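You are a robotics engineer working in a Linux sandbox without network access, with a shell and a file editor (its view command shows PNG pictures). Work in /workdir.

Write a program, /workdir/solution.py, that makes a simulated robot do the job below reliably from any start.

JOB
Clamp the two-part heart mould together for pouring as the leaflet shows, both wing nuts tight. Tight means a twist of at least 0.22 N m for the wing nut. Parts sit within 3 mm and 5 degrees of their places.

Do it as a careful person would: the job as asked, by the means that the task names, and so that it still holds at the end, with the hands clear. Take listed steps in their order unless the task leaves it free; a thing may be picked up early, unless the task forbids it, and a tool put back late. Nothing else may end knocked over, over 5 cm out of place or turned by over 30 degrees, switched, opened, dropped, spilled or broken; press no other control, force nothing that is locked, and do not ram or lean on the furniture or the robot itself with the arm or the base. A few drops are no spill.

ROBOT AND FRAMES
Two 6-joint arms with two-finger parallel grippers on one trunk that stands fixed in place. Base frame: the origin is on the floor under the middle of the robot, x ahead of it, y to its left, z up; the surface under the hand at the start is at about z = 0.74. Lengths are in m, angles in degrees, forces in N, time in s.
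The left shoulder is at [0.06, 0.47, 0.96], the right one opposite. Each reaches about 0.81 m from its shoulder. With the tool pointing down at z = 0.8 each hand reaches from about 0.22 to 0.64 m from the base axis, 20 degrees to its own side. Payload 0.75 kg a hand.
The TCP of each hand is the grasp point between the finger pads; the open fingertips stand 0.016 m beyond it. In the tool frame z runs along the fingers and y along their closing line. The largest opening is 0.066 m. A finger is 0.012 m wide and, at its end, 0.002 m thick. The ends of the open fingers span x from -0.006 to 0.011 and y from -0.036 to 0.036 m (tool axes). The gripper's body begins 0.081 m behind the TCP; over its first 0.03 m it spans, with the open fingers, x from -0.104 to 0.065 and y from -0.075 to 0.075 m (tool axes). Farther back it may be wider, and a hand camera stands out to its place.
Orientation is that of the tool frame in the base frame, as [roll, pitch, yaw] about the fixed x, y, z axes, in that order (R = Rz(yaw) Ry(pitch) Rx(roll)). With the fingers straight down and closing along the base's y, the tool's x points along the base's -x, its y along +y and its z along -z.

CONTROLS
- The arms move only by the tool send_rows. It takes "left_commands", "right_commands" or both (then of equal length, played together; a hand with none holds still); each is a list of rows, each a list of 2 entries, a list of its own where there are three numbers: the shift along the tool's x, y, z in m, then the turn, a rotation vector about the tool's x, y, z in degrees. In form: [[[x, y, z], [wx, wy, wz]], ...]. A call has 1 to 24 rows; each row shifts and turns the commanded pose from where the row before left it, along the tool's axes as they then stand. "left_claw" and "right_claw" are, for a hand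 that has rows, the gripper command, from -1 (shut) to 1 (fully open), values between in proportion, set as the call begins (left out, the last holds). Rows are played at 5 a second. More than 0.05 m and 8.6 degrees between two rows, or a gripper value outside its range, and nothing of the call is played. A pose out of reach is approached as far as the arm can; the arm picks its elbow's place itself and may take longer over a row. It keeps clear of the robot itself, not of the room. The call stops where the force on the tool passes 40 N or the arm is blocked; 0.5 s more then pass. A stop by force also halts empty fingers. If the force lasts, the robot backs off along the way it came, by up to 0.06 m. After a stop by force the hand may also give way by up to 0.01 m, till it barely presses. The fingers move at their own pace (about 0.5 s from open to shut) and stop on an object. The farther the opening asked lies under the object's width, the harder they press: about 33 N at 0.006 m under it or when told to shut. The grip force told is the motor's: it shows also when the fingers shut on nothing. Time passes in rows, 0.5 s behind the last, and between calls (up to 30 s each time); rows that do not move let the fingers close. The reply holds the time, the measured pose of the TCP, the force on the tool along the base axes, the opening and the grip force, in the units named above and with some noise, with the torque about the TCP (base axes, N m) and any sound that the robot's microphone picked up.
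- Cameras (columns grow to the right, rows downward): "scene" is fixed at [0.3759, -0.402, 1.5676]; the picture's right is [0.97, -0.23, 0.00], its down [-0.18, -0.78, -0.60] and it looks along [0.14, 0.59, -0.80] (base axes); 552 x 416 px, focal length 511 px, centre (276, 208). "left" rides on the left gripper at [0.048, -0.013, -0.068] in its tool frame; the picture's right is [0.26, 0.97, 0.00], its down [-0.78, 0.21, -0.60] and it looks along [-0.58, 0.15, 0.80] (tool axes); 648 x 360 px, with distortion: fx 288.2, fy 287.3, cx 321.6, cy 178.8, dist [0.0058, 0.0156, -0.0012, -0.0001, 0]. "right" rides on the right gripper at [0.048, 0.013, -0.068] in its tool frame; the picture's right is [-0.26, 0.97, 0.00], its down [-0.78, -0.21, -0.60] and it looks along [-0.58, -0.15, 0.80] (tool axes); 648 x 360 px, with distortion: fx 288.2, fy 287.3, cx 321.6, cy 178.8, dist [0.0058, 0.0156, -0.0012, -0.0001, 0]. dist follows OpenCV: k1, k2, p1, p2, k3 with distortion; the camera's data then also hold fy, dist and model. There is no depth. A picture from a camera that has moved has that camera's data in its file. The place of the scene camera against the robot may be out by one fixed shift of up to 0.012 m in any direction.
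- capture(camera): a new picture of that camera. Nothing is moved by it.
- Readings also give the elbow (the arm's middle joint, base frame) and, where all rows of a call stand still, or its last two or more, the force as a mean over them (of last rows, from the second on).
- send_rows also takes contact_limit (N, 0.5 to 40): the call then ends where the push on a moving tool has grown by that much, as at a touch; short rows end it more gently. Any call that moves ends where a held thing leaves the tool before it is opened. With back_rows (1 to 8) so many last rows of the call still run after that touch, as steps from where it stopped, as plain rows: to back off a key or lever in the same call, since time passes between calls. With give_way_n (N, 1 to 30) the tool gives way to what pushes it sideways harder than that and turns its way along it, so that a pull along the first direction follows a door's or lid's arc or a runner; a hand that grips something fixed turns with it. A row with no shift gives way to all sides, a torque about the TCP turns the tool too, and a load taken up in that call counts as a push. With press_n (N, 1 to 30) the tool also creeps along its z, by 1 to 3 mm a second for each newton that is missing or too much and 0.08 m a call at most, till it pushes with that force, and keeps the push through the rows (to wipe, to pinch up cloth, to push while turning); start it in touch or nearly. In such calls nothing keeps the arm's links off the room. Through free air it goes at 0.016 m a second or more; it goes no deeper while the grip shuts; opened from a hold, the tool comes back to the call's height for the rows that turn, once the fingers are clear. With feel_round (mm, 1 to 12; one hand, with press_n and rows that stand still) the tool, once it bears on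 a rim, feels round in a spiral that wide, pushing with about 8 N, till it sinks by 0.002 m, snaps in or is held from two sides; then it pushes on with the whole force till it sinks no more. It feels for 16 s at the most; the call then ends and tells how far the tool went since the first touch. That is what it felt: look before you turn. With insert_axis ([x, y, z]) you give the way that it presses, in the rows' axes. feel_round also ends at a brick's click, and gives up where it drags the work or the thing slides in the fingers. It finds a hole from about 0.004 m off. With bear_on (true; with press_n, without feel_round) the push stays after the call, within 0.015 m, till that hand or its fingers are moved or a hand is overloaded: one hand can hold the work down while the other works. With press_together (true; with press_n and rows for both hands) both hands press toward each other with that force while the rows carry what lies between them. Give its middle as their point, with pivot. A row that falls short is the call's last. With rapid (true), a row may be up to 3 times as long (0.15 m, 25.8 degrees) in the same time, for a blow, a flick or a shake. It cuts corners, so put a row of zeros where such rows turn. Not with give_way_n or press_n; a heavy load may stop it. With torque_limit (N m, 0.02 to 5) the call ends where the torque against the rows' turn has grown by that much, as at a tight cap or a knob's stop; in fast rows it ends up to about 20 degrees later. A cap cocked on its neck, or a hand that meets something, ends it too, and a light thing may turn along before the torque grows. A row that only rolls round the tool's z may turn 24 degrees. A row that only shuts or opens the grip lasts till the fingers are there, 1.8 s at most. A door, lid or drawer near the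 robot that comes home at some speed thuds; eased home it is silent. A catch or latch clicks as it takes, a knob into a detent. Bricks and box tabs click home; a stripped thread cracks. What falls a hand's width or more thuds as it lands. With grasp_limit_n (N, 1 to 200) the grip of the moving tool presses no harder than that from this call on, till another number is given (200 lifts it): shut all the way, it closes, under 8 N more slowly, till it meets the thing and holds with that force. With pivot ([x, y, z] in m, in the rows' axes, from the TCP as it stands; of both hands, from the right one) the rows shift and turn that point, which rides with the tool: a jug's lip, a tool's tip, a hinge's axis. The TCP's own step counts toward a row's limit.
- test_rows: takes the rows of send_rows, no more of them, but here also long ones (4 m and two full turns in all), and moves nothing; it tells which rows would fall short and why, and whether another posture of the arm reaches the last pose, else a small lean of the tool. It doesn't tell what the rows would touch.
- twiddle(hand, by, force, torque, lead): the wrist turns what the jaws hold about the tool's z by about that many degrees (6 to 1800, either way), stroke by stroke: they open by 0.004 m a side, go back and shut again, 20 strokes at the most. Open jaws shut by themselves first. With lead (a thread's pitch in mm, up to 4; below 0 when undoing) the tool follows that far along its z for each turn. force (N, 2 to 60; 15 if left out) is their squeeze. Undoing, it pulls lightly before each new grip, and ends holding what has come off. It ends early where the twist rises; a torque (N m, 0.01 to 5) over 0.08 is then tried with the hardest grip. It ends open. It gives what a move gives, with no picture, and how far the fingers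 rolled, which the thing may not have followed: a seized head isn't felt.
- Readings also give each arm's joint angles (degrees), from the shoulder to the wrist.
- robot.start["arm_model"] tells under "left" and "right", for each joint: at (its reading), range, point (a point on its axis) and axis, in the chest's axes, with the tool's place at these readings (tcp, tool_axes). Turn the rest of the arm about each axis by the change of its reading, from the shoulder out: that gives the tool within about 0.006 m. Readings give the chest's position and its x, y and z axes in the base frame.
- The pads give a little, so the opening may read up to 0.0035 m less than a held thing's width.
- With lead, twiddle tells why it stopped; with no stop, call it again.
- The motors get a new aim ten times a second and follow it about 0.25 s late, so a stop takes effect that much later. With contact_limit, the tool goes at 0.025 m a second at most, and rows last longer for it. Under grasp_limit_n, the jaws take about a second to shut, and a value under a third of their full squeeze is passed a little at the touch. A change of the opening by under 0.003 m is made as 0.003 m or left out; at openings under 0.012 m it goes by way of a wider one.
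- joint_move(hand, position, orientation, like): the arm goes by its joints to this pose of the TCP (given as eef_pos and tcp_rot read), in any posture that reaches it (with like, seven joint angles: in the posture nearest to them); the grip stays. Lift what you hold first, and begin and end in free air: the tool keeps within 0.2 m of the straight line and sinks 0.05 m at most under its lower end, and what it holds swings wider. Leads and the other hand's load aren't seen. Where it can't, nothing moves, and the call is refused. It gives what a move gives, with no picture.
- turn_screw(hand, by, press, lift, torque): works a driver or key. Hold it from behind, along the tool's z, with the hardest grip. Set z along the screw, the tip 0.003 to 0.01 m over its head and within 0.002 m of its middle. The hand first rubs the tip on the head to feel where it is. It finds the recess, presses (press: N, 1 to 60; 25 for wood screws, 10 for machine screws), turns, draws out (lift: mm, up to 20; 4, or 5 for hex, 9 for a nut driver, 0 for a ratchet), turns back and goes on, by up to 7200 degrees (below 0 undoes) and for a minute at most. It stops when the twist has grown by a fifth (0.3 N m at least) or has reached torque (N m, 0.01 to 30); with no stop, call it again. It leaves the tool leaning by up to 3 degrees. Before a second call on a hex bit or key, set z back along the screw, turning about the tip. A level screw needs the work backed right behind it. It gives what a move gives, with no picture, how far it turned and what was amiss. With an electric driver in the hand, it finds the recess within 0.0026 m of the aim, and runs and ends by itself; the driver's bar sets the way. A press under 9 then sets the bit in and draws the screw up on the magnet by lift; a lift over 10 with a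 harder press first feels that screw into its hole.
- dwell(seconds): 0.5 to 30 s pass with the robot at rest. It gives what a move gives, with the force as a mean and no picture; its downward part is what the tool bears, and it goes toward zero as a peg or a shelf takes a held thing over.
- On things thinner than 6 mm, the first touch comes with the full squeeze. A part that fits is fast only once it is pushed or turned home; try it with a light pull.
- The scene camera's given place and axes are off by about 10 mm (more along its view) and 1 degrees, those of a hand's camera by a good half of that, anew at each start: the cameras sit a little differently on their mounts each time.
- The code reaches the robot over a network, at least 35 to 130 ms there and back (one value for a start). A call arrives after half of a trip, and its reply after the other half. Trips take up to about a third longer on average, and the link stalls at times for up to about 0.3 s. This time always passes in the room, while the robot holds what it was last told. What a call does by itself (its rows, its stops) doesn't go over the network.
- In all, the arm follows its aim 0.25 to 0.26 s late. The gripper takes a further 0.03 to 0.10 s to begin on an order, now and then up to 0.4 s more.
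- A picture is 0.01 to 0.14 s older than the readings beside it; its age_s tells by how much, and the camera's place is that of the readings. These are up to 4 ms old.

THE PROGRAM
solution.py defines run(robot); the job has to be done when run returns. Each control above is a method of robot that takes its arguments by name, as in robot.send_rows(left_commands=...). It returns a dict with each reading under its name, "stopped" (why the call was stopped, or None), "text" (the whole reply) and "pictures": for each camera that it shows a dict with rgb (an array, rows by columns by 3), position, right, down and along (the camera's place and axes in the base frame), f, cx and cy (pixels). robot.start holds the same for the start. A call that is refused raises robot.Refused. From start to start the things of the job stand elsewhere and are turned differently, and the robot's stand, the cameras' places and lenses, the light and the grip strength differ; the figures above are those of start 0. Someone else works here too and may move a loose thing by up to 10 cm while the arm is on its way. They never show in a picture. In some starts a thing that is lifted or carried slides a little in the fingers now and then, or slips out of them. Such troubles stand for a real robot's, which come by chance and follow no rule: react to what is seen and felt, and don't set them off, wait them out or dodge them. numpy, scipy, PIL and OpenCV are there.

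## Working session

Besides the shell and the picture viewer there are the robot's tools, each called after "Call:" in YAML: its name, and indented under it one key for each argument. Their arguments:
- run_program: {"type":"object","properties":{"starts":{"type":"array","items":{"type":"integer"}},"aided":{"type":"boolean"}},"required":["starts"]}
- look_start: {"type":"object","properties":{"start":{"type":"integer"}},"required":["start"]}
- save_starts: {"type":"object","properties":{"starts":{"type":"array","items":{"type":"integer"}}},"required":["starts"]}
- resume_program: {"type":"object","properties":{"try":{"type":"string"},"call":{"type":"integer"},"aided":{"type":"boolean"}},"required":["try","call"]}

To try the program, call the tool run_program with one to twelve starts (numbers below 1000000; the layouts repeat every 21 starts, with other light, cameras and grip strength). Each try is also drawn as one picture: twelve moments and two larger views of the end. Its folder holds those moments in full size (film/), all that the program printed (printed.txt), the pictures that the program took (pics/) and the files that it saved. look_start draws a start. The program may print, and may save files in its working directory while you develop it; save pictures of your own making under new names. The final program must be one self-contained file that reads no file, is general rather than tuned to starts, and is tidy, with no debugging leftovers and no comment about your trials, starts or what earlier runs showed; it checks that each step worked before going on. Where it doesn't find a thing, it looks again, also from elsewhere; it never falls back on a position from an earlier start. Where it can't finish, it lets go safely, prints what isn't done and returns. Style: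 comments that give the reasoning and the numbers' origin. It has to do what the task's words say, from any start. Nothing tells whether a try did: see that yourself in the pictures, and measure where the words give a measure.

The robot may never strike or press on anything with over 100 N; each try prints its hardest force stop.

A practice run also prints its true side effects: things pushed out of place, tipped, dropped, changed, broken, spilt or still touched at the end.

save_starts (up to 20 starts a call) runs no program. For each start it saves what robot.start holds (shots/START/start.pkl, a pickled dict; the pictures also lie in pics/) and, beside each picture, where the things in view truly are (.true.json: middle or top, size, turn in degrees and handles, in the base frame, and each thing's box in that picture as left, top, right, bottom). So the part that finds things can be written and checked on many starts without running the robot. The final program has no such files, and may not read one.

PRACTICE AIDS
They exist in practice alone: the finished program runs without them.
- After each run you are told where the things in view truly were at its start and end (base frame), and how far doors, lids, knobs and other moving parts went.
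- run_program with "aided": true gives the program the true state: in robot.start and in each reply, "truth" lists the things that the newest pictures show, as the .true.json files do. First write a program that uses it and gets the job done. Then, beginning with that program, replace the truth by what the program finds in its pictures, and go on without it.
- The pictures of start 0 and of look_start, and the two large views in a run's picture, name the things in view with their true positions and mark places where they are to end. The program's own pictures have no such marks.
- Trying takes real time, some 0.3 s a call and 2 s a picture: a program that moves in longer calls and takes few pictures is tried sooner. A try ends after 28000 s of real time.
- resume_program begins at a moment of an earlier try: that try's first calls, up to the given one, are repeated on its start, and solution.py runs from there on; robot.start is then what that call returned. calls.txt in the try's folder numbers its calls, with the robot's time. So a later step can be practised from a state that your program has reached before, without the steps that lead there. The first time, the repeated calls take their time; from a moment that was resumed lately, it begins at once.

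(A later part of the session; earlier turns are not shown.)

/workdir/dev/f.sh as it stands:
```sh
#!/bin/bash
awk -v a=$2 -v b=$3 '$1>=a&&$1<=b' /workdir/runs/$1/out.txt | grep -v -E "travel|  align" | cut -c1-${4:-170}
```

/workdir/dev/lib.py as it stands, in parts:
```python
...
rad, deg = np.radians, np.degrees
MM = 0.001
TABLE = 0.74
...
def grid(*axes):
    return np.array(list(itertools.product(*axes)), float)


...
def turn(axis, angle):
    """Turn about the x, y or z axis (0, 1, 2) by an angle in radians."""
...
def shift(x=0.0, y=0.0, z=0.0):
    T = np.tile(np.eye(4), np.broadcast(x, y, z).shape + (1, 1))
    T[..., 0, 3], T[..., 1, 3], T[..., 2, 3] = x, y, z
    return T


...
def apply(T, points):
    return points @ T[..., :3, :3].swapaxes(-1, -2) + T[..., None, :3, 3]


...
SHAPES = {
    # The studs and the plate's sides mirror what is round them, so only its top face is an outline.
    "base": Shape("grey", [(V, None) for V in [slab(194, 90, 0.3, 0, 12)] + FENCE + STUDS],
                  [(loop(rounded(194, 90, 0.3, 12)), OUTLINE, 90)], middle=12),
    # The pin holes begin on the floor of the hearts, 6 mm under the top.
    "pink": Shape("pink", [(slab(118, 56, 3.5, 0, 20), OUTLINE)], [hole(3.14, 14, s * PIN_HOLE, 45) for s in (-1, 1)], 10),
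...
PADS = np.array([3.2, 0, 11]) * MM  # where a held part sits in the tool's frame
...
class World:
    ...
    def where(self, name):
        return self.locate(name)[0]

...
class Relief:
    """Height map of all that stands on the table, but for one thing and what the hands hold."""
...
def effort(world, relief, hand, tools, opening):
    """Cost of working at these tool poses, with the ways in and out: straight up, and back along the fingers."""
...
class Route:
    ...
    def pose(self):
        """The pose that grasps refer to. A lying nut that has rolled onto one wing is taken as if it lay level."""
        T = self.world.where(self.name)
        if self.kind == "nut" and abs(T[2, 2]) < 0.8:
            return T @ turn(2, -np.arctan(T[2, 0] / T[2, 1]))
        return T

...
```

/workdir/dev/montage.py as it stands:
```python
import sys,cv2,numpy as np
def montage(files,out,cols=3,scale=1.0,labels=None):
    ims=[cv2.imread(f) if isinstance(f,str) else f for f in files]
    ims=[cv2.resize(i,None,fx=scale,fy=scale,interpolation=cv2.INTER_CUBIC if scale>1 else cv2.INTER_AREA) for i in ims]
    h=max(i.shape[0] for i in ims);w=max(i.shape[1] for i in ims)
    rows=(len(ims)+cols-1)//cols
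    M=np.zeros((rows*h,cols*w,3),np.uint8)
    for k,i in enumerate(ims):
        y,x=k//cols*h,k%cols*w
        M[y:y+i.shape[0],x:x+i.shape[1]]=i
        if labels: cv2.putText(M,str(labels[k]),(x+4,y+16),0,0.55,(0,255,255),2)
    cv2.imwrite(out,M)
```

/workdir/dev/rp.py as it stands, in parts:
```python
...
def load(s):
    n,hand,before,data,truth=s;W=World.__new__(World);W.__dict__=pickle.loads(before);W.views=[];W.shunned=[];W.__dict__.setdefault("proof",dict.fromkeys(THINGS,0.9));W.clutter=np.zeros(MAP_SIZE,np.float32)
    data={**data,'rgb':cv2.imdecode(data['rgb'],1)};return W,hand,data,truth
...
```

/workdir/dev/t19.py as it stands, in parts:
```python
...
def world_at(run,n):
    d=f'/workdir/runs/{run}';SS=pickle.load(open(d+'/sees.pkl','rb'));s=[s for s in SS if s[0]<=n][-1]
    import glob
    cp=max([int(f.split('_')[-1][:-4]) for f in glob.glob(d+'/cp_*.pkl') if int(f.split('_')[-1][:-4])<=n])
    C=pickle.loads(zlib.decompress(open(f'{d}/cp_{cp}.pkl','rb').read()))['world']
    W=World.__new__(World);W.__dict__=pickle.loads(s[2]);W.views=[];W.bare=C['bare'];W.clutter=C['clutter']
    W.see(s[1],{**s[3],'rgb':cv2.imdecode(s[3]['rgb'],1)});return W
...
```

View /workdir/view/a.png

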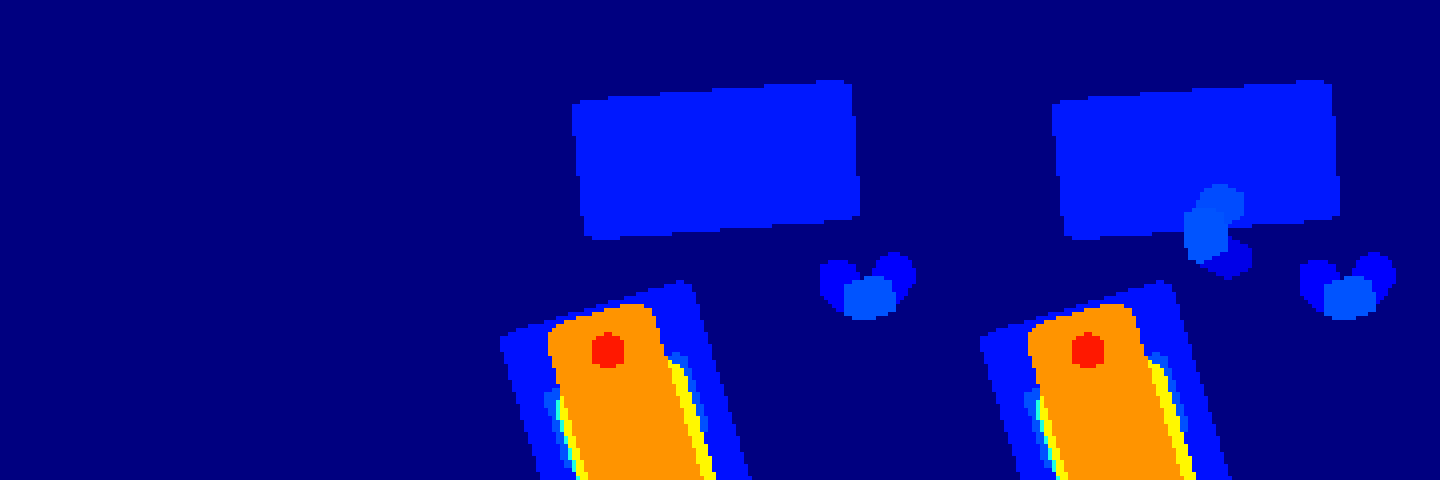

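```bash
cd /workdir/dev; cat mo.py | head -20; python mo.py 049_start249 439 442 562 571 ; sed -n 60,116p src/b_models.py
```

```text
# mo.py run n n ... [run n n ...]   (crop=x0,y0,x1,y1 in 648x360 px)
import sys,cv2,glob
from montage import montage
ims=[];crop=None
for a in sys.argv[1:]:
    if a.startswith('crop='): crop=[int(int(v)*1.5) for v in a[5:].split(',')]
    elif '_' in a: d=glob.glob('/workdir/runs/'+a)[0]
    else:
        im=cv2.imread(f'{d}/v{int(a):04d}.jpg')
        if crop: im=im[crop[1]:crop[3],crop[0]:crop[2]].copy();cv2.putText(im,a,(4,22),0,.8,(255,255,255),2)
        ims.append(im)
w=ims[0].shape[1];cols=2 if len(ims)<=4 and not crop else 3 if len(ims)<=9 and not crop else 4
montage(ims,'/workdir/view/a.png',cols,min(1.5,1600/cols/w))
        other.pieces, other.lines = ([(V * scale, *rest) for V, *rest in parts] for parts in (self.pieces, self.lines))
        return other


def loop(points):
    return np.vstack([points, points[:1]])


def hole(r, z, x=0.0, within=75):
    """The rim of a hole, which shows from within so many degrees of straight above."""
    return loop(ring(r, z, x))[::-1], HOLE, within


def wing(side):
    edge = [(6.7, 2.6), (11.1, 3.3), (19.2, 11.9), (18.8, 18), (16.9, 20.6), (13.9, 21.2), (10.5, 19.8), (5.9, 9.8)]
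    return np.array([(side * x, y, z) for x, z in edge for y in (-1.7, 1.7)])


STUD, STUD_TOP, PIN_HOLE = 78, 69, 31  # studs and pin holes lie this far either side of the middle
FENCE = [grid(s * np.array(xs), ys, [12, 17]) for s in (-1, 1)
         for xs, ys in [([60, 63], [-32, 32]), ([30, 60], [29, 32]), ([30, 60], [-29, -32])]]
STUDS = [lathe([(3.8, 12), (3.8, STUD_TOP - 1), (2.9, STUD_TOP)], s * STUD) for s in (-1, 1)]
SHAPES = {
    # The studs and the plate's sides mirror what is round them, so only its top face is an outline.
    "base": Shape("grey", [(V, None) for V in [slab(194, 90, 0.3, 0, 12)] + FENCE + STUDS],
                  [(loop(rounded(194, 90, 0.3, 12)), OUTLINE, 90)], middle=12),
    # The pin holes begin on the floor of the hearts, 6 mm under the top.
    "pink": Shape("pink", [(slab(118, 56, 3.5, 0, 20), OUTLINE)], [hole(3.14, 14, s * PIN_HOLE, 45) for s in (-1, 1)], 10),
    "blue": Shape("blue", [(slab(118, 56, 3.4, 0, 18), OUTLINE)],
                  [hole(3.64, 18, s * PIN_HOLE) for s in (-1, 1)] + [hole(6.27, 18)], 9),
    "bar": Shape("brown", [(slab(188, 44, 6.5, 0, 8), OUTLINE)], [hole(4.63, 8, s * STUD) for s in (-1, 1)] + [hole(7.08, 8)], 4),
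    "block": Shape("tan", [(slab(150, 50, 4.4, 0, 20), OUTLINE)], middle=10),
    "rest": Shape(None, [(slab(130, 60, 1, 0, 12), None)], middle=6),
    "pin": Shape("brass", [(lathe([(2, 0), (3, 1), (3, 33), (2, 34)]), OUTLINE)], [(loop(ring(2, 34)), SHEEN, 80)], 17),
    "nut": Shape("grey", [(V, MIRROR) for V in (lathe([(8.3, 0), (6.85, 9.25)]), wing(-1), wing(1))], middle=10),
    "funnel": Shape("orange", [(lathe([(6.5, 15), (24, 40), (24, 50)]), OUTLINE), (lathe([(5.5, 0), (5.5, 15)]), OUTLINE)],
                    [hole(21.8, 50), hole(3.8, 12.5, within=24)], 30),
}


def finger(points, side, opening):
    """Points of one finger, given from its pad outward, in the tool's frame (mm)."""
    return np.array(points, float) * [1, side, 1] + [0, side * opening / 2 / MM, 0]


# Measured from the hand cameras' pictures: the wedge of a finger, and the shelf it stands on.
FINGER_TIP = [(8.2, 0, 16.5), (-1.8, 0, 16.5), (8.2, 2, 16.5), (-1.8, 2, 16.5)]
FINGER_ROOT = [(-22, 5.5, -39.5), (-22, 20, -39.5), (16.3, 19.7, -24.5), (19, 4, -30), (-26, 6, -50), (20, 6, -50), (20, 28, -45)]
FINGER_SHELF = [(19, 6, -33), (19, 150, -33), (-10, 6, -45), (-10, 150, -45), (25, 6, -52), (25, 150, -52)]


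def finger_edges(opening):
    """The three straight edges of each finger that stand out in the hand's own picture."""
    front, back, outer = np.array(FINGER_TIP[:3])
    edges = [(front, back), (back, np.array(FINGER_ROOT[0])), (np.array(FINGER_ROOT[2]), outer)]
    ends = [(a + 0.12 * (b - a), a + 0.88 * (b - a)) for a, b in edges]
    return Shape("dark", [], [(finger(e, side, opening)[::side], OUTLINE, 180) for e in ends for side in (-1, 1)])
```

View /workdir/view/a.png

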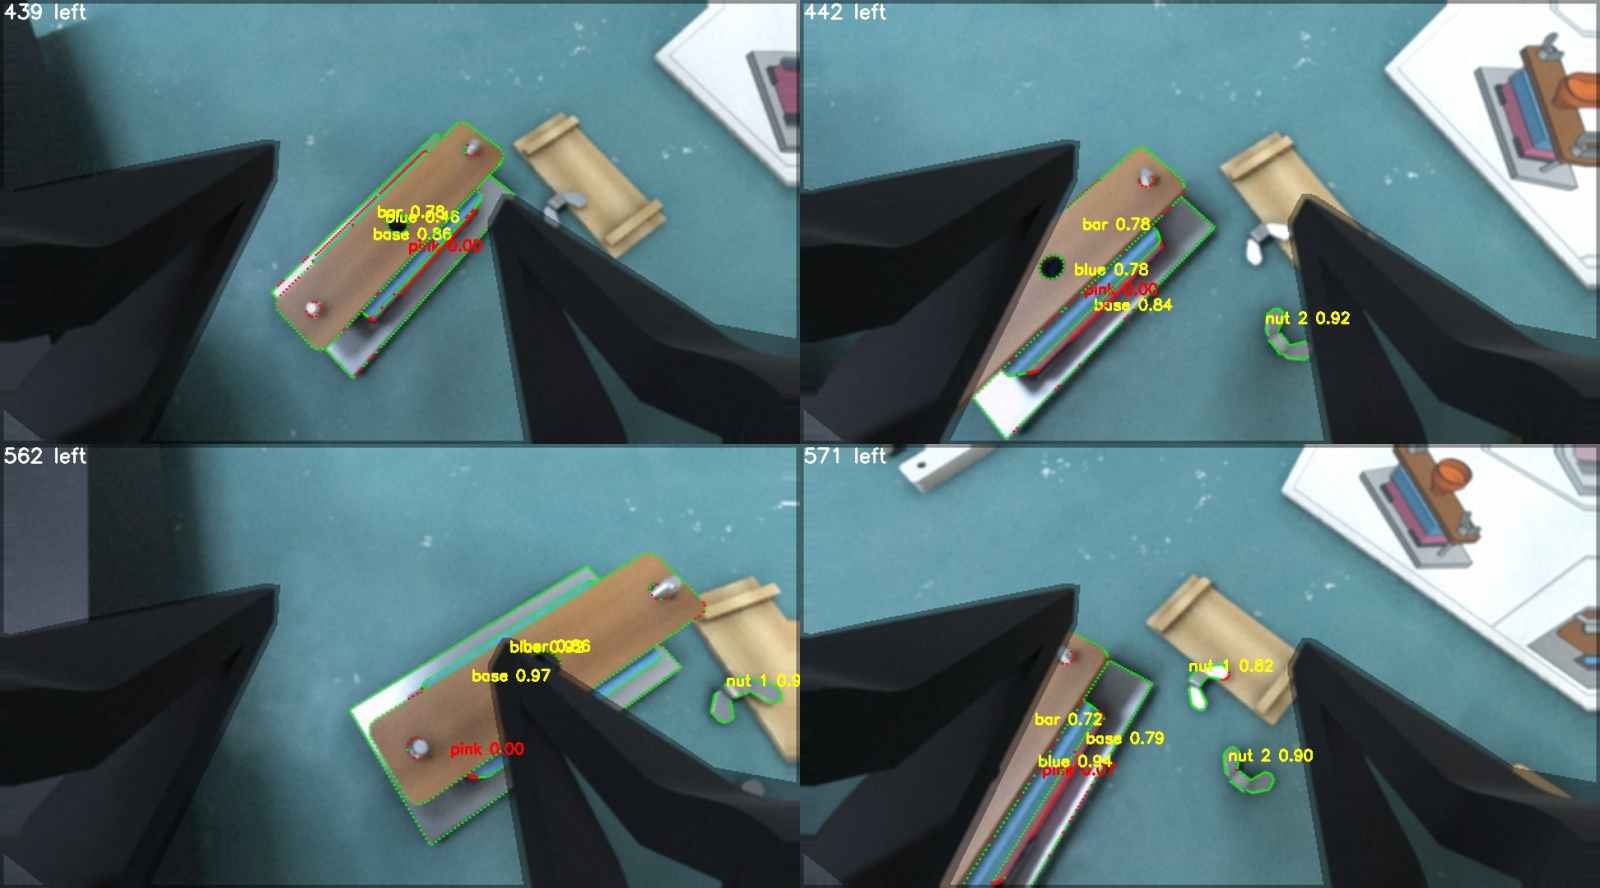

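```bash
cd /workdir/dev; ./f.sh 049_start243 82 220 150 | grep -v -E "advance" | head -50; python mo.py 049_start243 93 102 106 114 127 131 135 162 181
```

```text
  82 DROP pin 1 0.27 [ 532. -267.  805.]
  85 TROUBLE pin 1 slipped out
  93   see l pink:0.94/220[ 1.9 -0.9 -0.1 -0.2  0.1]
  98   found pin 1 0.64 [ 0.52 -0.26  0.76]
  98   see r block:0.95/206 pin 2:0.77/33 nut 2!:0.43/17 pin 1:0.76/47[ 1.8  3.7 18.   0.   2.1]
  98 route pin 1 right 13.8 False [11. -0. 41.] 50.0
 102   upset nut 2
 102   see r pin 1:0.74/78[ 2.8 -0.6  2.1  0.   0.4]
 106   see r pin 1:0.76/111[ 3.  -0.9  1.2  0.  -0.5]
 106 TROUBLE pin 1 has moved
 113   see r bar!:0.12/34 pin 1:0.76/70[ 2.8 -1.1  0.9  0.  -0.4]
 117   see l pink:0.91/220[ 1.7 -1.4 -0.  -0.2  0.1]
 117 route pin 1 left inf False [ 3.  0. 40.] 0.0
 117 TROUBLE pin 1 is out of reach
 123   see l pink:0.93/220[ 1.8 -1.5  0.  -0.2  0.1]
 127   found pin 1 0.7 [ 0.53 -0.34  0.75]
 127   see r base:0.96/48 bar:0.77/94 block:0.96/173 funnel:0.90/166 pin 2:0.83/36 nut 1:0.95/52 nut 2:0.96/48 pin 1:0.78/38[  3.  -41.8   0.    0.   
 127 route pin 1 right 2.2 False [ 1. -0. 40.] 20.0
 131   see r pin 1!:0.03/55
 131 TROUBLE pin 1 does not show
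 138   see r pin 1!:0.27/51
 141   see r pin 1!:0.23/52
 144   see r pin 1!:0.29/52
 144 TROUBLE pin 1 is not where it was
 151   see l pink:0.93/220[ 0.9 -1.2  0.1 -0.3  0.1]
 155   found pin 1 0.65 [ 0.61 -0.14  0.76]
 155   see r bar:0.82/64 block:0.99/203 funnel:0.96/15 pin 2:0.85/33 nut 1:0.97/46 nut 2:0.96/43 pin 1:0.77/38[ 88.2 123.1  19.7   0.   -0.4]
 155 route pin 1 right 14.0 False [12. -0. 39.] 55.0
 159   see r pin 1:0.64/32[ 91.2 132.8  11.2   0.    0.6]
 162   see r pin 1!:0.33/42
 162 TROUBLE pin 1 does not show
 170   see r pink:0.65/32[ 0.9 -1.4  0.1 -0.3  0.2] pin 1:0.82/30
 174   see l pink:0.93/220[ 0.9 -1.4  0.1 -0.3  0.2]
 174 route pin 1 right 24.3 True [13. -0. 37.] 60.0
 178   see r pink!:0.38/23 pin 1:0.61/34
 181   see r pin 1!:0.19/45
 181 TROUBLE pin 1 does not show
 187   see r pink:0.64/36[ 1.  -1.3  0.1 -0.3  0.2] pin 1:0.81/27
 191   see l pink:0.92/220[ 1.  -1.3  0.1 -0.3  0.2]
 191 route pin 1 left inf False [ 3.  0. 40.] 0.0
 191 TROUBLE pin 1 is out of reach
 197   see l pink:0.93/220[ 1.  -1.3  0.1 -0.3  0.2]
 201   see r base:0.69/151 pink:0.94/90[ 1.  -1.4  0.1 -0.3  0.2] blue:0.79/46 bar:0.62/220 nut 2:0.98/26
 204   see r base:0.79/130 pink:0.78/103[ 1.1 -1.3  0.1 -0.3  0.1] blue!:0.61/16 bar:0.72/138 block:1.00/94 funnel:0.94/126 nut 1:0.97/49 nut 2:0.95/3
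 207   found pin 1 0.88 [ 0.53 -0.27  0.76]
 207   see r base:0.97/74 pink:0.79/59[ 1.2 -1.3  0.1 -0.3  0.1] blue:0.83/118 bar:0.68/192 block:0.97/164 funnel:0.91/44 pin 2:0.69/30 nut 2:0.95/39 
 207 route pin 1 right 2.2 False [ 1. -0. 40.] 20.0
 211   see r pin 1!:0.02/76
 211 TROUBLE pin 1 does not show
 218   see r pin 1!:0.00/68[ WARN:0@0.020] global loadsave.cpp:275 findDecoder imread_('/workdir/runs/049_start243/v0114.jpg'): can't open/read file: check file path/integrity
[ WARN:0@0.025] global loadsave.cpp:275 findDecoder imread_('/workdir/runs/049_start243/v0135.jpg'): can't open/read file: check file path/integrity
Traceback (most recent call last):
  File "/workdir/dev/mo.py", line 13, in <module>
    montage(ims,'/workdir/view/a.png',cols,min(1.5,1600/cols/w))
    ~~~~~~~^^^^^^^^^^^^^^^^^^^^^^^^^^^^^^^^^^^^^^^^^^^^^^^^^^^^^
  File "/workdir/dev/montage.py", line 4, in montage
    ims=[cv2.resize(i,None,fx=scale,fy=scale,interpolation=cv2.INTER_CUBIC if scale>1 else cv2.INTER_AREA) for i in ims]
         ~~~~~~~~~~^^^^^^^^^^^^^^^^^^^^^^^^^^^^^^^^^^^^^^^^^^^^^^^^^^^^^^^^^^^^^^^^^^^^^^^^^^^^^^^^^^^^^^^
cv2.error: OpenCV(4.12.0) /io/opencv/modules/imgproc/src/resize.cpp:4208: error: (-215:Assertion failed) !ssize.empty() in function 'resize'
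```

```bash
cd /workdir/dev; python mo.py 049_start243 98 102 106 113 127 131 155 170 207
```

```text
(no output)
```

View /workdir/view/a.png

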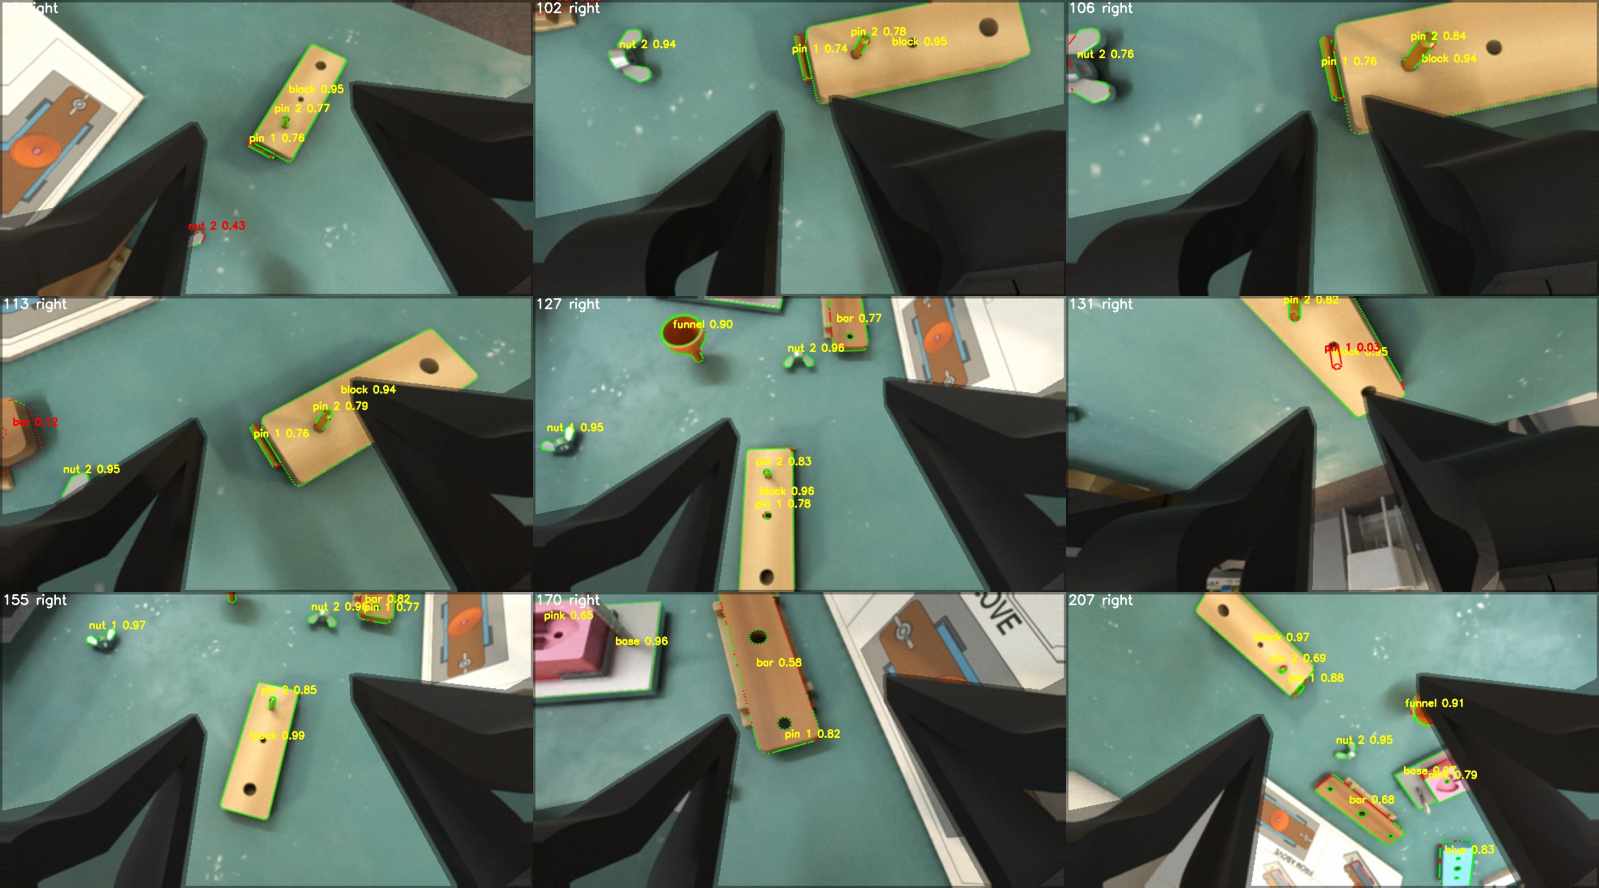

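```bash
cd /workdir/dev; ./f.sh 049_start242 826 860 170 | head -14; ./f.sh 049_start247 755 1067 130 | grep -E "DROP|found|route|TROUBLE|drag|width" | head -30; ./f.sh 049_start252 237 330 170 | grep -E "DROP|found|route|TROUBLE|drag|width|see" | head -30; python - <<'EOF'
import pickle
for s,name in ((242,'pouring funnel'),(247,'pouring funnel'),(252,'blue mould half'),(244,'blue mould half'),(244,'core pin')):
    L=pickle.load(open(f'/workdir/runs/049_start{s}/log.pkl','rb')); last=None
    for n,_,_,r in L:
        for t in r.get('truth',[]):
            if t['name']==name and (s!=244 or name!='core pin' or n>245):
                k=(tuple(round(x,2) for x in t['centre']),round(t['tilt']/10))
                if k!=last and n>{242:820,247:750,252:230,244:245}[s]: print(s,n,name,t['centre'],t['tilt'],t['yaw'])
                last=k
EOF
```

```text
 826 DROP funnel 0.76 [381. -57. 849.]
 829 TROUBLE funnel slipped out
 837   see r pink!:0.36/84 bar:0.69/193[-1.6 -6.7 -0.3 -0.8  0.4]
 840   see r base:0.86/179 blue:0.71/130 bar:0.79/193[-1.7 -6.8 -0.2 -0.8  0.4] block:0.96/106 nut 1:0.71/42 nut 2:0.82/57
 843   see r base:0.97/122 pink!:0.09/46 blue:0.51/103 bar:0.89/187[-1.7 -6.8 -0.3 -0.8  0.4] block:0.97/54 nut 1:0.92/28 nut 2:0.90/27
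 846   see r base:0.96/88 pink!:0.64/15 blue:0.87/25 bar:0.85/19[-1.7 -6.8 -0.3 -0.8  0.4] block:0.99/191
 849   see r base:0.66/99 pink:0.54/57 blue:0.61/77 bar:0.62/94[-1.7 -6.7 -0.3 -0.9  0.4] block:0.96/152
 853   see l base:0.86/98 pink!:0.12/40 blue:0.90/60 bar:0.86/167[-1.7 -6.8 -0.2 -0.8  0.3] nut 1!:0.52/25 nut 2:0.63/26
 856   see l block:0.96/74
 859   see l base:0.98/44 pink!:0.45/8 blue:0.98/21 bar:0.90/39[-1.7 -6.8 -0.2 -0.8  0.3] nut 1:0.79/38
 755 DROP funnel 0.68 [ 555. -393.  773.]
 758 TROUBLE funnel slipped out
 769 route nut 2 right 50.3 False [ 25. -15.  17.] 10.0
 782   drag [ 5.23 -0.73  0.54] [11.4, 0.8, -2.8]
 783   drag [ 3.94 -1.2   0.29] [11.7, 1.7, -2.7]
 784   drag [ 4.9  -1.09 -0.18] [10.7, 1.3, -3.1]
 785   drag [ 4.73 -1.55  0.2 ] [8.9, 1.5, -2.2]
 786   drag [ 4.18 -0.9   0.33] [9.5, 1.7, -2.0]
 791   found nut 2 0.79 [ 0.48 -0.33  0.74]
 795   found funnel 0.9 [ 0.56 -0.39  0.74]
 795 route nut 2 right 0.1 False [ 0. -3. 26.] 0.0
 807 width 0.0374
 971 route funnel right 0.1 False [ 4.  0. 53.] 5.0
 981 TROUBLE funnel does not show
 987 TROUBLE funnel is not where it was
 996   found funnel 0.67 [ 0.61 -0.32  0.74]
 996 route funnel right 5.0 False [ 1. -0. 54.] 25.0
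1011 width 0.047
 237 DROP blue 0.54 [525. 188. 859.]
 240 TROUBLE blue slipped out
 248   found blue 0.64 [0.52 0.16 0.77]
 248   see l pink:0.59/212[ 4.6 -1.2  0.2 -0.   0.2] blue:0.66/207[ 4.1 -1.4 -1.1  0.2 -4.9]
 248 route blue left 11.4 True [12. -4. 15.] 36.0
 252   see l pink:0.60/124[ 4.6 -1.2  0.2 -0.   0.1] blue:0.93/147[ 4.6 -1.   0.6 -0.2 -1.2]
 255   see l pink:0.72/81[ 4.6 -1.2  0.3 -0.   0.1] blue:0.94/164[ 4.7 -0.9  0.9 -0.3 -0.6] pin 2!:0.37/34
 264 width 0.0
 268 TROUBLE missed blue
 274   see l pink:0.89/117[ 5.6 -1.2  0.3 -0.   0. ] blue:0.56/220[ 7.3  3.3  8.  -0.8  7.8] bar!:0.10/151
 277   see l pink:0.84/178[ 5.5 -1.3  0.3 -0.   0. ] blue:0.56/220[ 5.2  1.4  8.  -0.7  6.9] bar!:0.15/92
 277 route blue left 12.6 True [-9.  5. 18.] 48.0
 281   see l pink:0.96/33[ 5.5 -1.3  0.3 -0.   0. ] blue:0.46/177[ 5.5  0.6  6.9 -1.1  6.5] bar!:0.02/95
 284   see l pink:0.94/39[ 5.5 -1.3  0.3 -0.   0. ] blue:0.49/173[ 0.8 -6.3  6.3 -1.2  5.8] bar!:0.01/71
 302 width 0.0174
 306   see l pink!:0.38/18 blue!^:0.31/94 bar!:0.00/31
 307 REFUSED it found no way there; nothing moved [-42.03  47.74  51.48  27.27  75.54 -72.76] {'hand': 'left', 'position': [0.37779154938557163, 0.36102212287417673, 0.87
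 308 TROUBLE stopped (left hand): the force on the tool passed its limit at 40 N (the readings are from after the stop); the commanded pose is now the measured one
 313   see l blue!^:0.00/77
 313 TROUBLE blue has shifted in the fingers
 318   see l blue!^:0.00/77
 329   see l blue!:0.02/165
242 822 pouring funnel [0.518, -0.096, 0.798] 1 137.0
242 825 pouring funnel [0.518, -0.095, 0.858] 1 137.0
242 826 pouring funnel [0.383, -0.049, 0.874] 0 148.0
242 827 pouring funnel [0.383, -0.05, 0.823] 0 148.0
247 752 pouring funnel [0.56, -0.353, 0.799] 1 66.0
247 755 pouring funnel [0.563, -0.386, 0.798] 0 74.0
247 756 pouring funnel [0.563, -0.387, 0.765] 0 73.0
247 979 pouring funnel [0.599, -0.333, 0.762] 48 81.0
247 980 pouring funnel [0.602, -0.328, 0.756] 65 92.0
247 1011 pouring funnel [0.603, -0.328, 0.755] 66 92.0
247 1013 pouring funnel [0.602, -0.327, 0.789] 66 91.0
247 1016 pouring funnel [0.603, -0.327, 0.819] 66 91.0
247 1017 pouring funnel [0.436, -0.051, 0.881] 1 -109.0
247 1018 pouring funnel [0.431, -0.054, 0.847] 0 -109.0
247 1019 pouring funnel [0.431, -0.054, 0.845] 0 -109.0
247 1021 pouring funnel [0.432, -0.054, 0.831] 0 -109.0
247 1026 pouring funnel [0.43, -0.056, 0.823] 1 -109.0
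247 1029 pouring funnel [0.432, -0.054, 0.821] 0 -109.0
247 1031 pouring funnel [0.432, -0.054, 0.815] 0 -109.0
252 234 blue mould half [0.56, 0.323, 0.784] 0 8.0
252 235 blue mould half [0.561, 0.323, 0.785] 0 8.0
252 237 blue mould half [0.52, 0.19, 0.867] 8 -169.0
252 238 blue mould half [0.526, 0.225, 0.803] 83 -144.0
252 240 blue mould half [0.524, 0.166, 0.776] 29 -125.0
252 257 blue mould half [0.525, 0.166, 0.777] 30 -125.0
252 259 blue mould half [0.528, 0.165, 0.779] 36 -125.0
252 263 blue mould half [0.524, 0.167, 0.776] 29 -125.0
252 264 blue mould half [0.545, 0.153, 0.77] 20 -134.0
252 293 blue mould half [0.549, 0.151, 0.772] 26 -134.0
252 295 blue mould half [0.552, 0.149, 0.776] 40 -134.0
252 297 blue mould half [0.553, 0.149, 0.779] 68 -125.0
252 301 blue mould half [0.554, 0.148, 0.779] 77 -124.0
252 302 blue mould half [0.567, 0.156, 0.788] 93 -156.0
252 304 blue mould half [0.569, 0.156, 0.825] 93 -157.0
252 307 blue mould half [0.538, 0.154, 0.836] 102 -24.0
252 308 blue mould half [0.468, 0.232, 0.825] 78 85.0
252 309 blue mould half [0.467, 0.23, 0.827] 80 87.0
252 310 blue mould half [0.466, 0.231, 0.853] 81 89.0
252 311 blue mould half [0.331, 0.341, 0.783] 85 26.0
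252 312 blue mould half [0.331, 0.341, 0.783] 86 26.0
252 314 blue mould half [0.328, 0.342, 0.788] 85 25.0
252 315 blue mould half [0.33, 0.341, 0.814] 85 26.0
252 316 blue mould half [0.335, 0.342, 0.783] 86 26.0
252 320 blue mould half [0.337, 0.343, 0.77] 86 27.0
252 323 blue mould half [0.337, 0.342, 0.769] 85 28.0
252 324 blue mould half [0.336, 0.344, 0.768] 90 27.0
244 247 blue mould half [0.599, 0.216, 0.848] 1 99.0
244 248 blue mould half [0.489, 0.075, 0.841] 3 111.0
244 249 blue mould half [0.491, 0.073, 0.779] 35 109.0
244 246 core pin [0.508, -0.008, 0.772] 0 -151.0
244 246 core pin [0.521, 0.053, 0.772] 0 -166.0
244 247 core pin [0.508, -0.008, 0.772] 0 -151.0
244 247 core pin [0.521, 0.053, 0.772] 0 -166.0
244 248 core pin [0.508, -0.008, 0.772] 0 -151.0
244 248 core pin [0.521, 0.053, 0.772] 0 -166.0
244 249 core pin [0.508, -0.008, 0.772] 0 -151.0
244 249 core pin [0.52, 0.052, 0.772] 5 -171.0
244 250 core pin [0.508, -0.008, 0.772] 0 -151.0
244 250 core pin [0.52, 0.052, 0.772] 5 -171.0
244 251 core pin [0.508, -0.008, 0.772] 0 -151.0
244 251 core pin [0.52, 0.052, 0.772] 5 -171.0
244 252 core pin [0.508, -0.008, 0.772] 0 -151.0
244 252 core pin [0.52, 0.052, 0.772] 5 -171.0
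244 253 core pin [0.508, -0.008, 0.772] 0 -151.0
244 253 core pin [0.52, 0.052, 0.772] 5 -171.0
244 254 core pin [0.508, -0.008, 0.772] 0 -151.0
244 254 core pin [0.52, 0.052, 0.772] 5 -171.0
244 255 core pin [0.508, -0.008, 0.772] 0 -151.0
244 255 core pin [0.52, 0.052, 0.772] 5 -171.0
244 256 core pin [0.508, -0.008, 0.772] 0 -151.0
244 256 core pin [0.52, 0.052, 0.772] 5 -171.0
244 257 core pin [0.508, -0.008, 0.772] 0 -151.0
244 257 core pin [0.52, 0.052, 0.772] 5 -171.0
244 258 core pin [0.508, -0.008, 0.772] 0 -151.0
244 258 core pin [0.52, 0.052, 0.772] 5 -171.0
244 259 core pin [0.508, -0.008, 0.772] 0 -151.0
244 323 core pin [0.52, 0.052, 0.772] 5 -171.0
244 324 core pin [0.508, -0.008, 0.772] 0 -151.0
244 324 core pin [0.52, 0.052, 0.772] 5 -171.0
244 325 core pin [0.508, -0.008, 0.772] 0 -151.0
244 325 core pin [0.52, 0.052, 0.772] 5 -171.0
244 326 core pin [0.508, -0.008, 0.772] 0 -151.0
244 383 core pin [0.52, 0.052, 0.772] 5 -171.0
244 384 core pin [0.508, -0.008, 0.772] 0 -151.0
244 384 core pin [0.52, 0.052, 0.772] 5 -171.0
244 385 core pin [0.508, -0.008, 0.772] 0 -151.0
244 385 core pin [0.52, 0.052, 0.772] 5 -171.0
244 386 core pin [0.508, -0.008, 0.772] 0 -151.0
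244 386 core pin [0.52, 0.052, 0.772] 5 -171.0
244 387 core pin [0.508, -0.008, 0.772] 0 -151.0
244 446 core pin [0.52, 0.052, 0.772] 5 -171.0
244 447 core pin [0.508, -0.008, 0.772] 0 -151.0
244 447 core pin [0.52, 0.052, 0.772] 5 -171.0
244 448 core pin [0.508, -0.008, 0.772] 0 -151.0
244 448 core pin [0.52, 0.052, 0.772] 5 -171.0
244 449 core pin [0.508, -0.008, 0.772] 0 -151.0
244 464 core pin [0.52, 0.052, 0.772] 5 -171.0
244 465 core pin [0.508, -0.008, 0.772] 0 -151.0
244 465 core pin [0.52, 0.052, 0.772] 5 -171.0
244 466 core pin [0.508, -0.008, 0.772] 0 -151.0
244 466 core pin [0.52, 0.052, 0.772] 5 -171.0
244 467 core pin [0.508, -0.008, 0.772] 0 -151.0
244 487 core pin [0.52, 0.052, 0.772] 5 -171.0
244 488 core pin [0.508, -0.008, 0.772] 0 -151.0
244 488 core pin [0.52, 0.052, 0.772] 5 -171.0
244 489 core pin [0.508, -0.008, 0.772] 0 -151.0
244 489 core pin [0.52, 0.052, 0.772] 5 -171.0
244 490 core pin [0.508, -0.008, 0.772] 0 -151.0
244 546 core pin [0.52, 0.052, 0.772] 5 -171.0
244 547 core pin [0.508, -0.008, 0.772] 0 -151.0
244 547 core pin [0.52, 0.052, 0.772] 5 -171.0
244 548 core pin [0.508, -0.008, 0.772] 0 -151.0
244 548 core pin [0.52, 0.052, 0.772] 5 -171.0
244 549 core pin [0.508, -0.008, 0.772] 0 -151.0
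244 549 core pin [0.52, 0.052, 0.772] 5 -171.0
244 550 core pin [0.508, -0.008, 0.772] 0 -151.0
244 621 core pin [0.52, 0.052, 0.772] 5 -171.0
244 622 core pin [0.508, -0.008, 0.772] 0 -151.0
244 622 core pin [0.52, 0.052, 0.772] 5 -171.0
244 623 core pin [0.508, -0.008, 0.772] 0 -151.0
244 623 core pin [0.52, 0.052, 0.772] 5 -171.0
244 624 core pin [0.508, -0.008, 0.772] 0 -151.0
244 681 core pin [0.52, 0.052, 0.772] 5 -171.0
244 682 core pin [0.508, -0.008, 0.772] 0 -151.0
244 682 core pin [0.52, 0.052, 0.772] 5 -171.0
244 683 core pin [0.508, -0.008, 0.772] 0 -151.0
244 683 core pin [0.52, 0.052, 0.772] 5 -171.0
244 684 core pin [0.508, -0.008, 0.772] 0 -151.0
244 684 core pin [0.52, 0.052, 0.772] 5 -171.0
244 685 core pin [0.508, -0.008, 0.772] 0 -151.0
244 738 core pin [0.52, 0.052, 0.772] 5 -171.0
244 739 core pin [0.508, -0.008, 0.772] 0 -151.0
244 739 core pin [0.52, 0.052, 0.772] 5 -171.0
244 740 core pin [0.508, -0.008, 0.772] 0 -151.0
244 740 core pin [0.52, 0.052, 0.772] 5 -171.0
244 741 core pin [0.508, -0.008, 0.772] 0 -151.0
244 756 core pin [0.52, 0.052, 0.772] 5 -171.0
244 757 core pin [0.508, -0.008, 0.772] 0 -151.0
244 757 core pin [0.52, 0.052, 0.772] 5 -171.0
244 758 core pin [0.508, -0.008, 0.772] 0 -151.0
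244 758 core pin [0.52, 0.052, 0.772] 5 -171.0
244 759 core pin [0.508, -0.008, 0.772] 0 -151.0
244 779 core pin [0.52, 0.052, 0.772] 5 -171.0
244 780 core pin [0.508, -0.008, 0.772] 0 -151.0
244 780 core pin [0.52, 0.052, 0.772] 5 -171.0
244 781 core pin [0.508, -0.008, 0.772] 0 -151.0
244 781 core pin [0.52, 0.052, 0.772] 5 -171.0
244 782 core pin [0.508, -0.008, 0.772] 0 -151.0
244 797 core pin [0.52, 0.052, 0.772] 5 -171.0
244 798 core pin [0.508, -0.008, 0.772] 0 -151.0
244 798 core pin [0.52, 0.052, 0.772] 5 -171.0
244 799 core pin [0.508, -0.008, 0.772] 0 -151.0
244 799 core pin [0.52, 0.052, 0.772] 5 -171.0
244 800 core pin [0.508, -0.008, 0.772] 0 -151.0
244 820 core pin [0.52, 0.052, 0.772] 5 -171.0
244 821 core pin [0.508, -0.008, 0.772] 0 -151.0
244 821 core pin [0.52, 0.052, 0.772] 5 -171.0
244 822 core pin [0.508, -0.008, 0.772] 0 -151.0
244 822 core pin [0.52, 0.052, 0.772] 5 -171.0
244 823 core pin [0.508, -0.008, 0.772] 0 -151.0
244 838 core pin [0.52, 0.052, 0.772] 5 -171.0
244 839 core pin [0.508, -0.008, 0.772] 0 -151.0
244 839 core pin [0.52, 0.052, 0.772] 5 -171.0
244 840 core pin [0.508, -0.008, 0.772] 0 -151.0
244 840 core pin [0.52, 0.052, 0.772] 5 -171.0
244 841 core pin [0.508, -0.008, 0.772] 0 -151.0
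244 861 core pin [0.52, 0.052, 0.772] 5 -171.0
244 862 core pin [0.508, -0.008, 0.772] 0 -151.0
244 862 core pin [0.52, 0.052, 0.772] 5 -171.0
244 863 core pin [0.508, -0.008, 0.772] 0 -151.0
244 863 core pin [0.52, 0.052, 0.772] 5 -171.0
244 864 core pin [0.508, -0.008, 0.772] 0 -151.0
```

```bash
cd /workdir/dev; grep -E "placed\?" ../runs/049_start247/out.txt | tail -2; python mo.py 049_start242 837 840 049_start252 248 255 274 049_start244 259 284 324 397; ./f.sh 049_start244 251 400 190 | grep -E "DROP|found|route|TROUBLE|drag|width|see" | head -16
```

```text
 829 placed? nut 2 True [  0.08   0.08   0.     0.03   0.05 110.87]
1066 placed? funnel True [ 0.01 -0.8   0.26 -0.09  0.01  0.05]
 251 TROUBLE blue slipped out
 259   see r pink:0.50/212[ 1.5  4.7 -0.1  0.7  0.1] pin 2!:0.00/43
 264   see l base:0.73/217 pink:0.56/208[ 1.5  4.7 -0.1  0.7  0.1] bar:0.91/141 funnel!:0.84/8 pin 1:0.75/32 pin 2!:0.00/36
 268   see r base:0.53/120 pink!:0.37/74 bar:0.70/115 block:0.98/62 funnel:0.96/120 pin 1!:0.15/21 nut 1:0.97/37
 271   see r base:0.84/132 pink:0.61/120[ 1.5  4.8 -0.1  0.7  0.1] bar:0.84/192 block:0.99/186 funnel:0.95/81 pin 1:0.82/26 nut 1:0.97/50 nut 2:0.98/45
 274   see r base:0.50/94 pink!:0.00/66 bar:0.79/90 block:0.97/150 funnel:0.97/153 nut 1:0.97/43 nut 2:0.98/34
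 278   found blue 0.63 [0.5  0.07 0.76]
 278   see l base:0.56/126 pink:0.49/84[ 1.5  4.8 -0.1  0.7  0.1] bar:0.68/59 funnel:0.80/111 pin 1!:0.19/21 nut 1:0.92/18 blue:0.66/139[  7.5  -0.8 -10.2   3.  -15.1]
 278 route blue left 15.5 True [18.  0. 20.] 0.0
 281   see l pink:0.63/102[ 1.6  4.8 -0.1  0.7  0.1] blue:0.63/138[  1.3   3.2  -1.8   1.4 -10.5]
 284   see l pink:0.66/72[ 1.6  4.9 -0.   0.7  0.1] blue:0.66/150[ 1.   3.9 -0.4  0.8 -5.7]
 284 TROUBLE blue has moved
 291   see l pink:0.86/143[ 1.5  4.9 -0.   0.7  0.1] blue:0.95/220[ 1.   4.   0.1  0.4 -1.5]
 295   see r pink:0.71/155[ 1.5  4.9 -0.   0.7  0.1] blue:0.96/220[ 0.9  4.1  0.2  0.4 -0.8]
 299   see l base:0.97/106 pink:0.78/98[ 1.6  4.9 -0.   0.7  0.1] blue:0.88/220 bar:0.74/220 block:0.92/39 pin 1:0.73/35
 303   see r base:0.60/111 pink:0.57/48[ 1.5  4.8 -0.   0.7  0.1] blue:0.87/94 bar:0.71/117 block:0.99/62 funnel:0.95/121 pin 1!:0.20/21 nut 1:0.97/36[ WARN:0@0.041] global loadsave.cpp:275 findDecoder imread_('/workdir/runs/049_start244/v0324.jpg'): can't open/read file: check file path/integrity
Traceback (most recent call last):
  File "/workdir/dev/mo.py", line 13, in <module>
    montage(ims,'/workdir/view/a.png',cols,min(1.5,1600/cols/w))
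    ~~~~~~~^^^^^^^^^^^^^^^^^^^^^^^^^^^^^^^^^^^^^^^^^^^^^^^^^^^^^
  File "/workdir/dev/montage.py", line 4, in montage
    ims=[cv2.resize(i,None,fx=scale,fy=scale,interpolation=cv2.INTER_CUBIC if scale>1 else cv2.INTER_AREA) for i in ims]
         ~~~~~~~~~~^^^^^^^^^^^^^^^^^^^^^^^^^^^^^^^^^^^^^^^^^^^^^^^^^^^^^^^^^^^^^^^^^^^^^^^^^^^^^^^^^^^^^^^
cv2.error: OpenCV(4.12.0) /io/opencv/modules/imgproc/src/resize.cpp:4208: error: (-215:Assertion failed) !ssize.empty() in function 'resize'
```

```bash
cd /workdir/dev; python mo.py 049_start242 837 840 843 049_start252 248 274 284 049_start244 259 291 397
```

```text
(no output)
```

View /workdir/view/a.png

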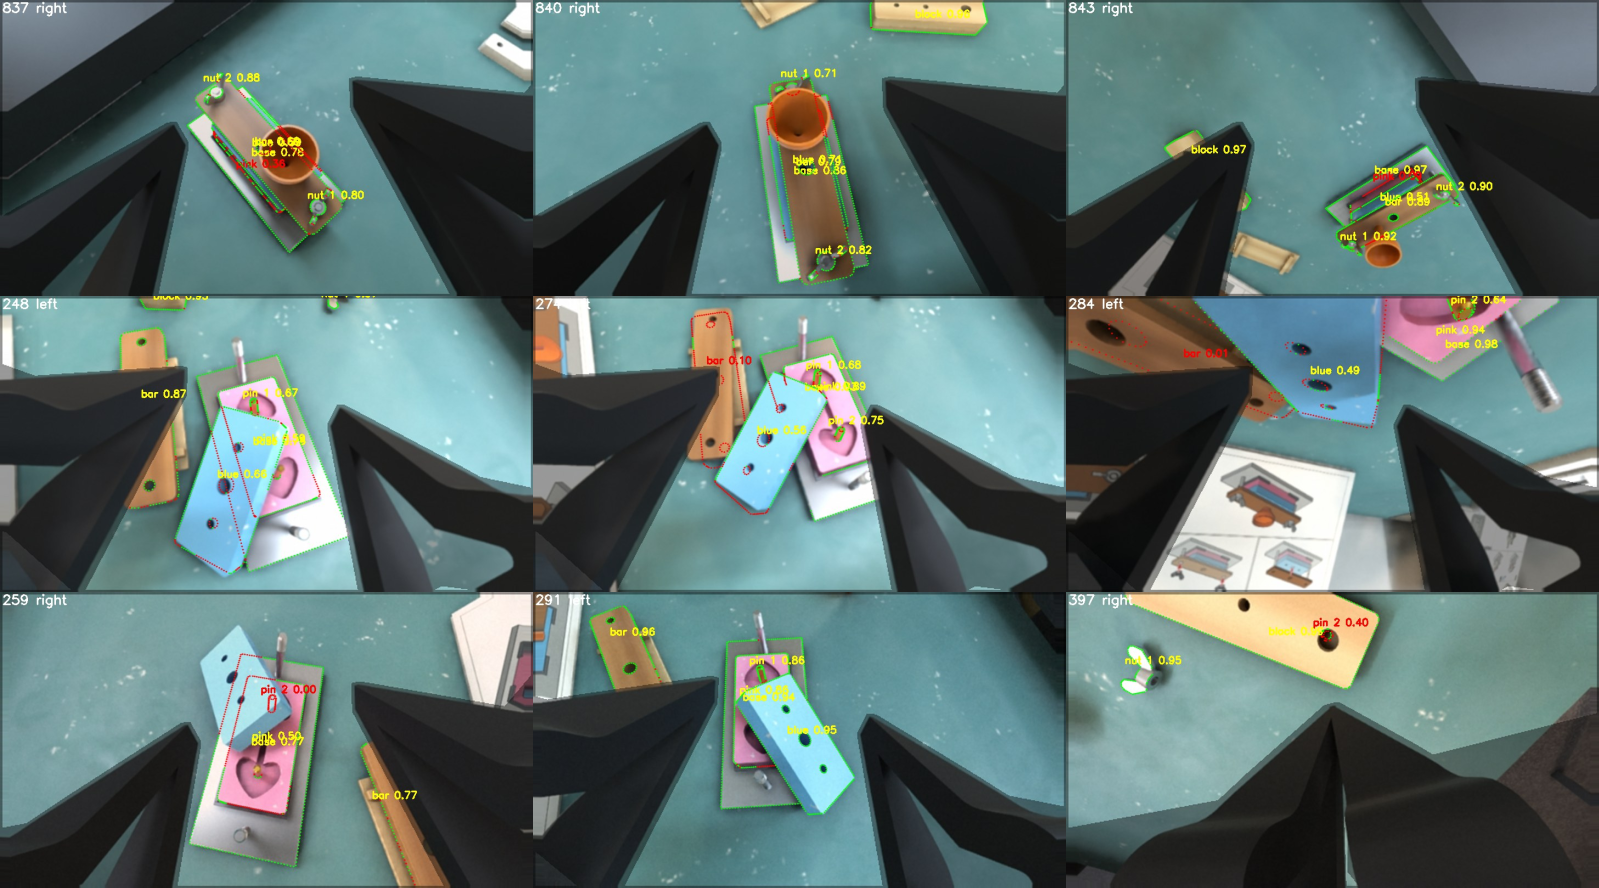

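```bash
cd /workdir/dev; export OMP_NUM_THREADS=1; cat > t41.py <<'EOF'
from t19 import *
W=world_at('049_start251',1012); T=W.where('funnel'); print(T.round(3)); S=W.pose['right shoulder'][:3,3]; print('dist',np.linalg.norm(apply(T,SHAPES['funnel'].middle[None])[0,:2]-S[:2]))
rel=Relief(W,'funnel'); d=(T[:2,3]-S[:2]); d/=np.linalg.norm(d); home=np.arctan2(d[1],d[0])
flat=Relief(W,'funnel'); flat.near[:]=TABLE; flat.wide[:]=TABLE
G=grid(np.arange(-30,31,10),np.arange(30,81,3),np.arange(-180,180,15))
tips=turn(2,home+rad(G[:,0]))@turn(1,np.pi-rad(G[:,1]))@turn(2,rad(G[:,2]))@shift(-PADS[0],0,-16.5*MM)
for h in (6,14,25,35,44):
    for r in np.arange(0.80,0.66,-0.005):
        c=effort(W,flat,'right',shift(*(S[:2]+d*r),TABLE+h*MM)@tips,0)
        if np.isfinite(c.min()): print(h,round(r,3),G[c.argmin()],c.min().round(1));break
EOF
python t41.py; cat > t42.py <<'EOF'
import pickle,glob,numpy as np,collections
C=collections.Counter();N=0
for f in sorted(glob.glob('/workdir/runs/04[5-79]_start*/out.txt')):
    N+=1; L=[l for l in open(f) if 'TROUBLE' in l and ('not where' in l or 'has moved' in l or 'not show' in l)]
    for k in {l.split('TROUBLE ')[1].split()[0] for l in L}: C[k]+=1
print(N,C)
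EOF
python t42.py
```

```text
[[ 0.98  0.07 -0.16  0.76]
 [-0.17  0.42 -0.89 -0.21]
 [ 0.    0.91  0.42  0.74]
 [ 0.    0.    0.    1.  ]]
dist 0.7373794762649715
6 0.72 [  10.   45. -105.] 5.9
14 0.725 [  0.  45. 150.] 6.1
25 0.73 [  0.  45. 150.] 6.3
35 0.74 [ 10.  51. 165.] 7.8
44 0.74 [  0.  48. 150.] 7.1
48 Counter({'nut': 10, 'pink': 8, 'funnel': 6, 'blue': 6, 'pin': 3, 'bar': 2})
```

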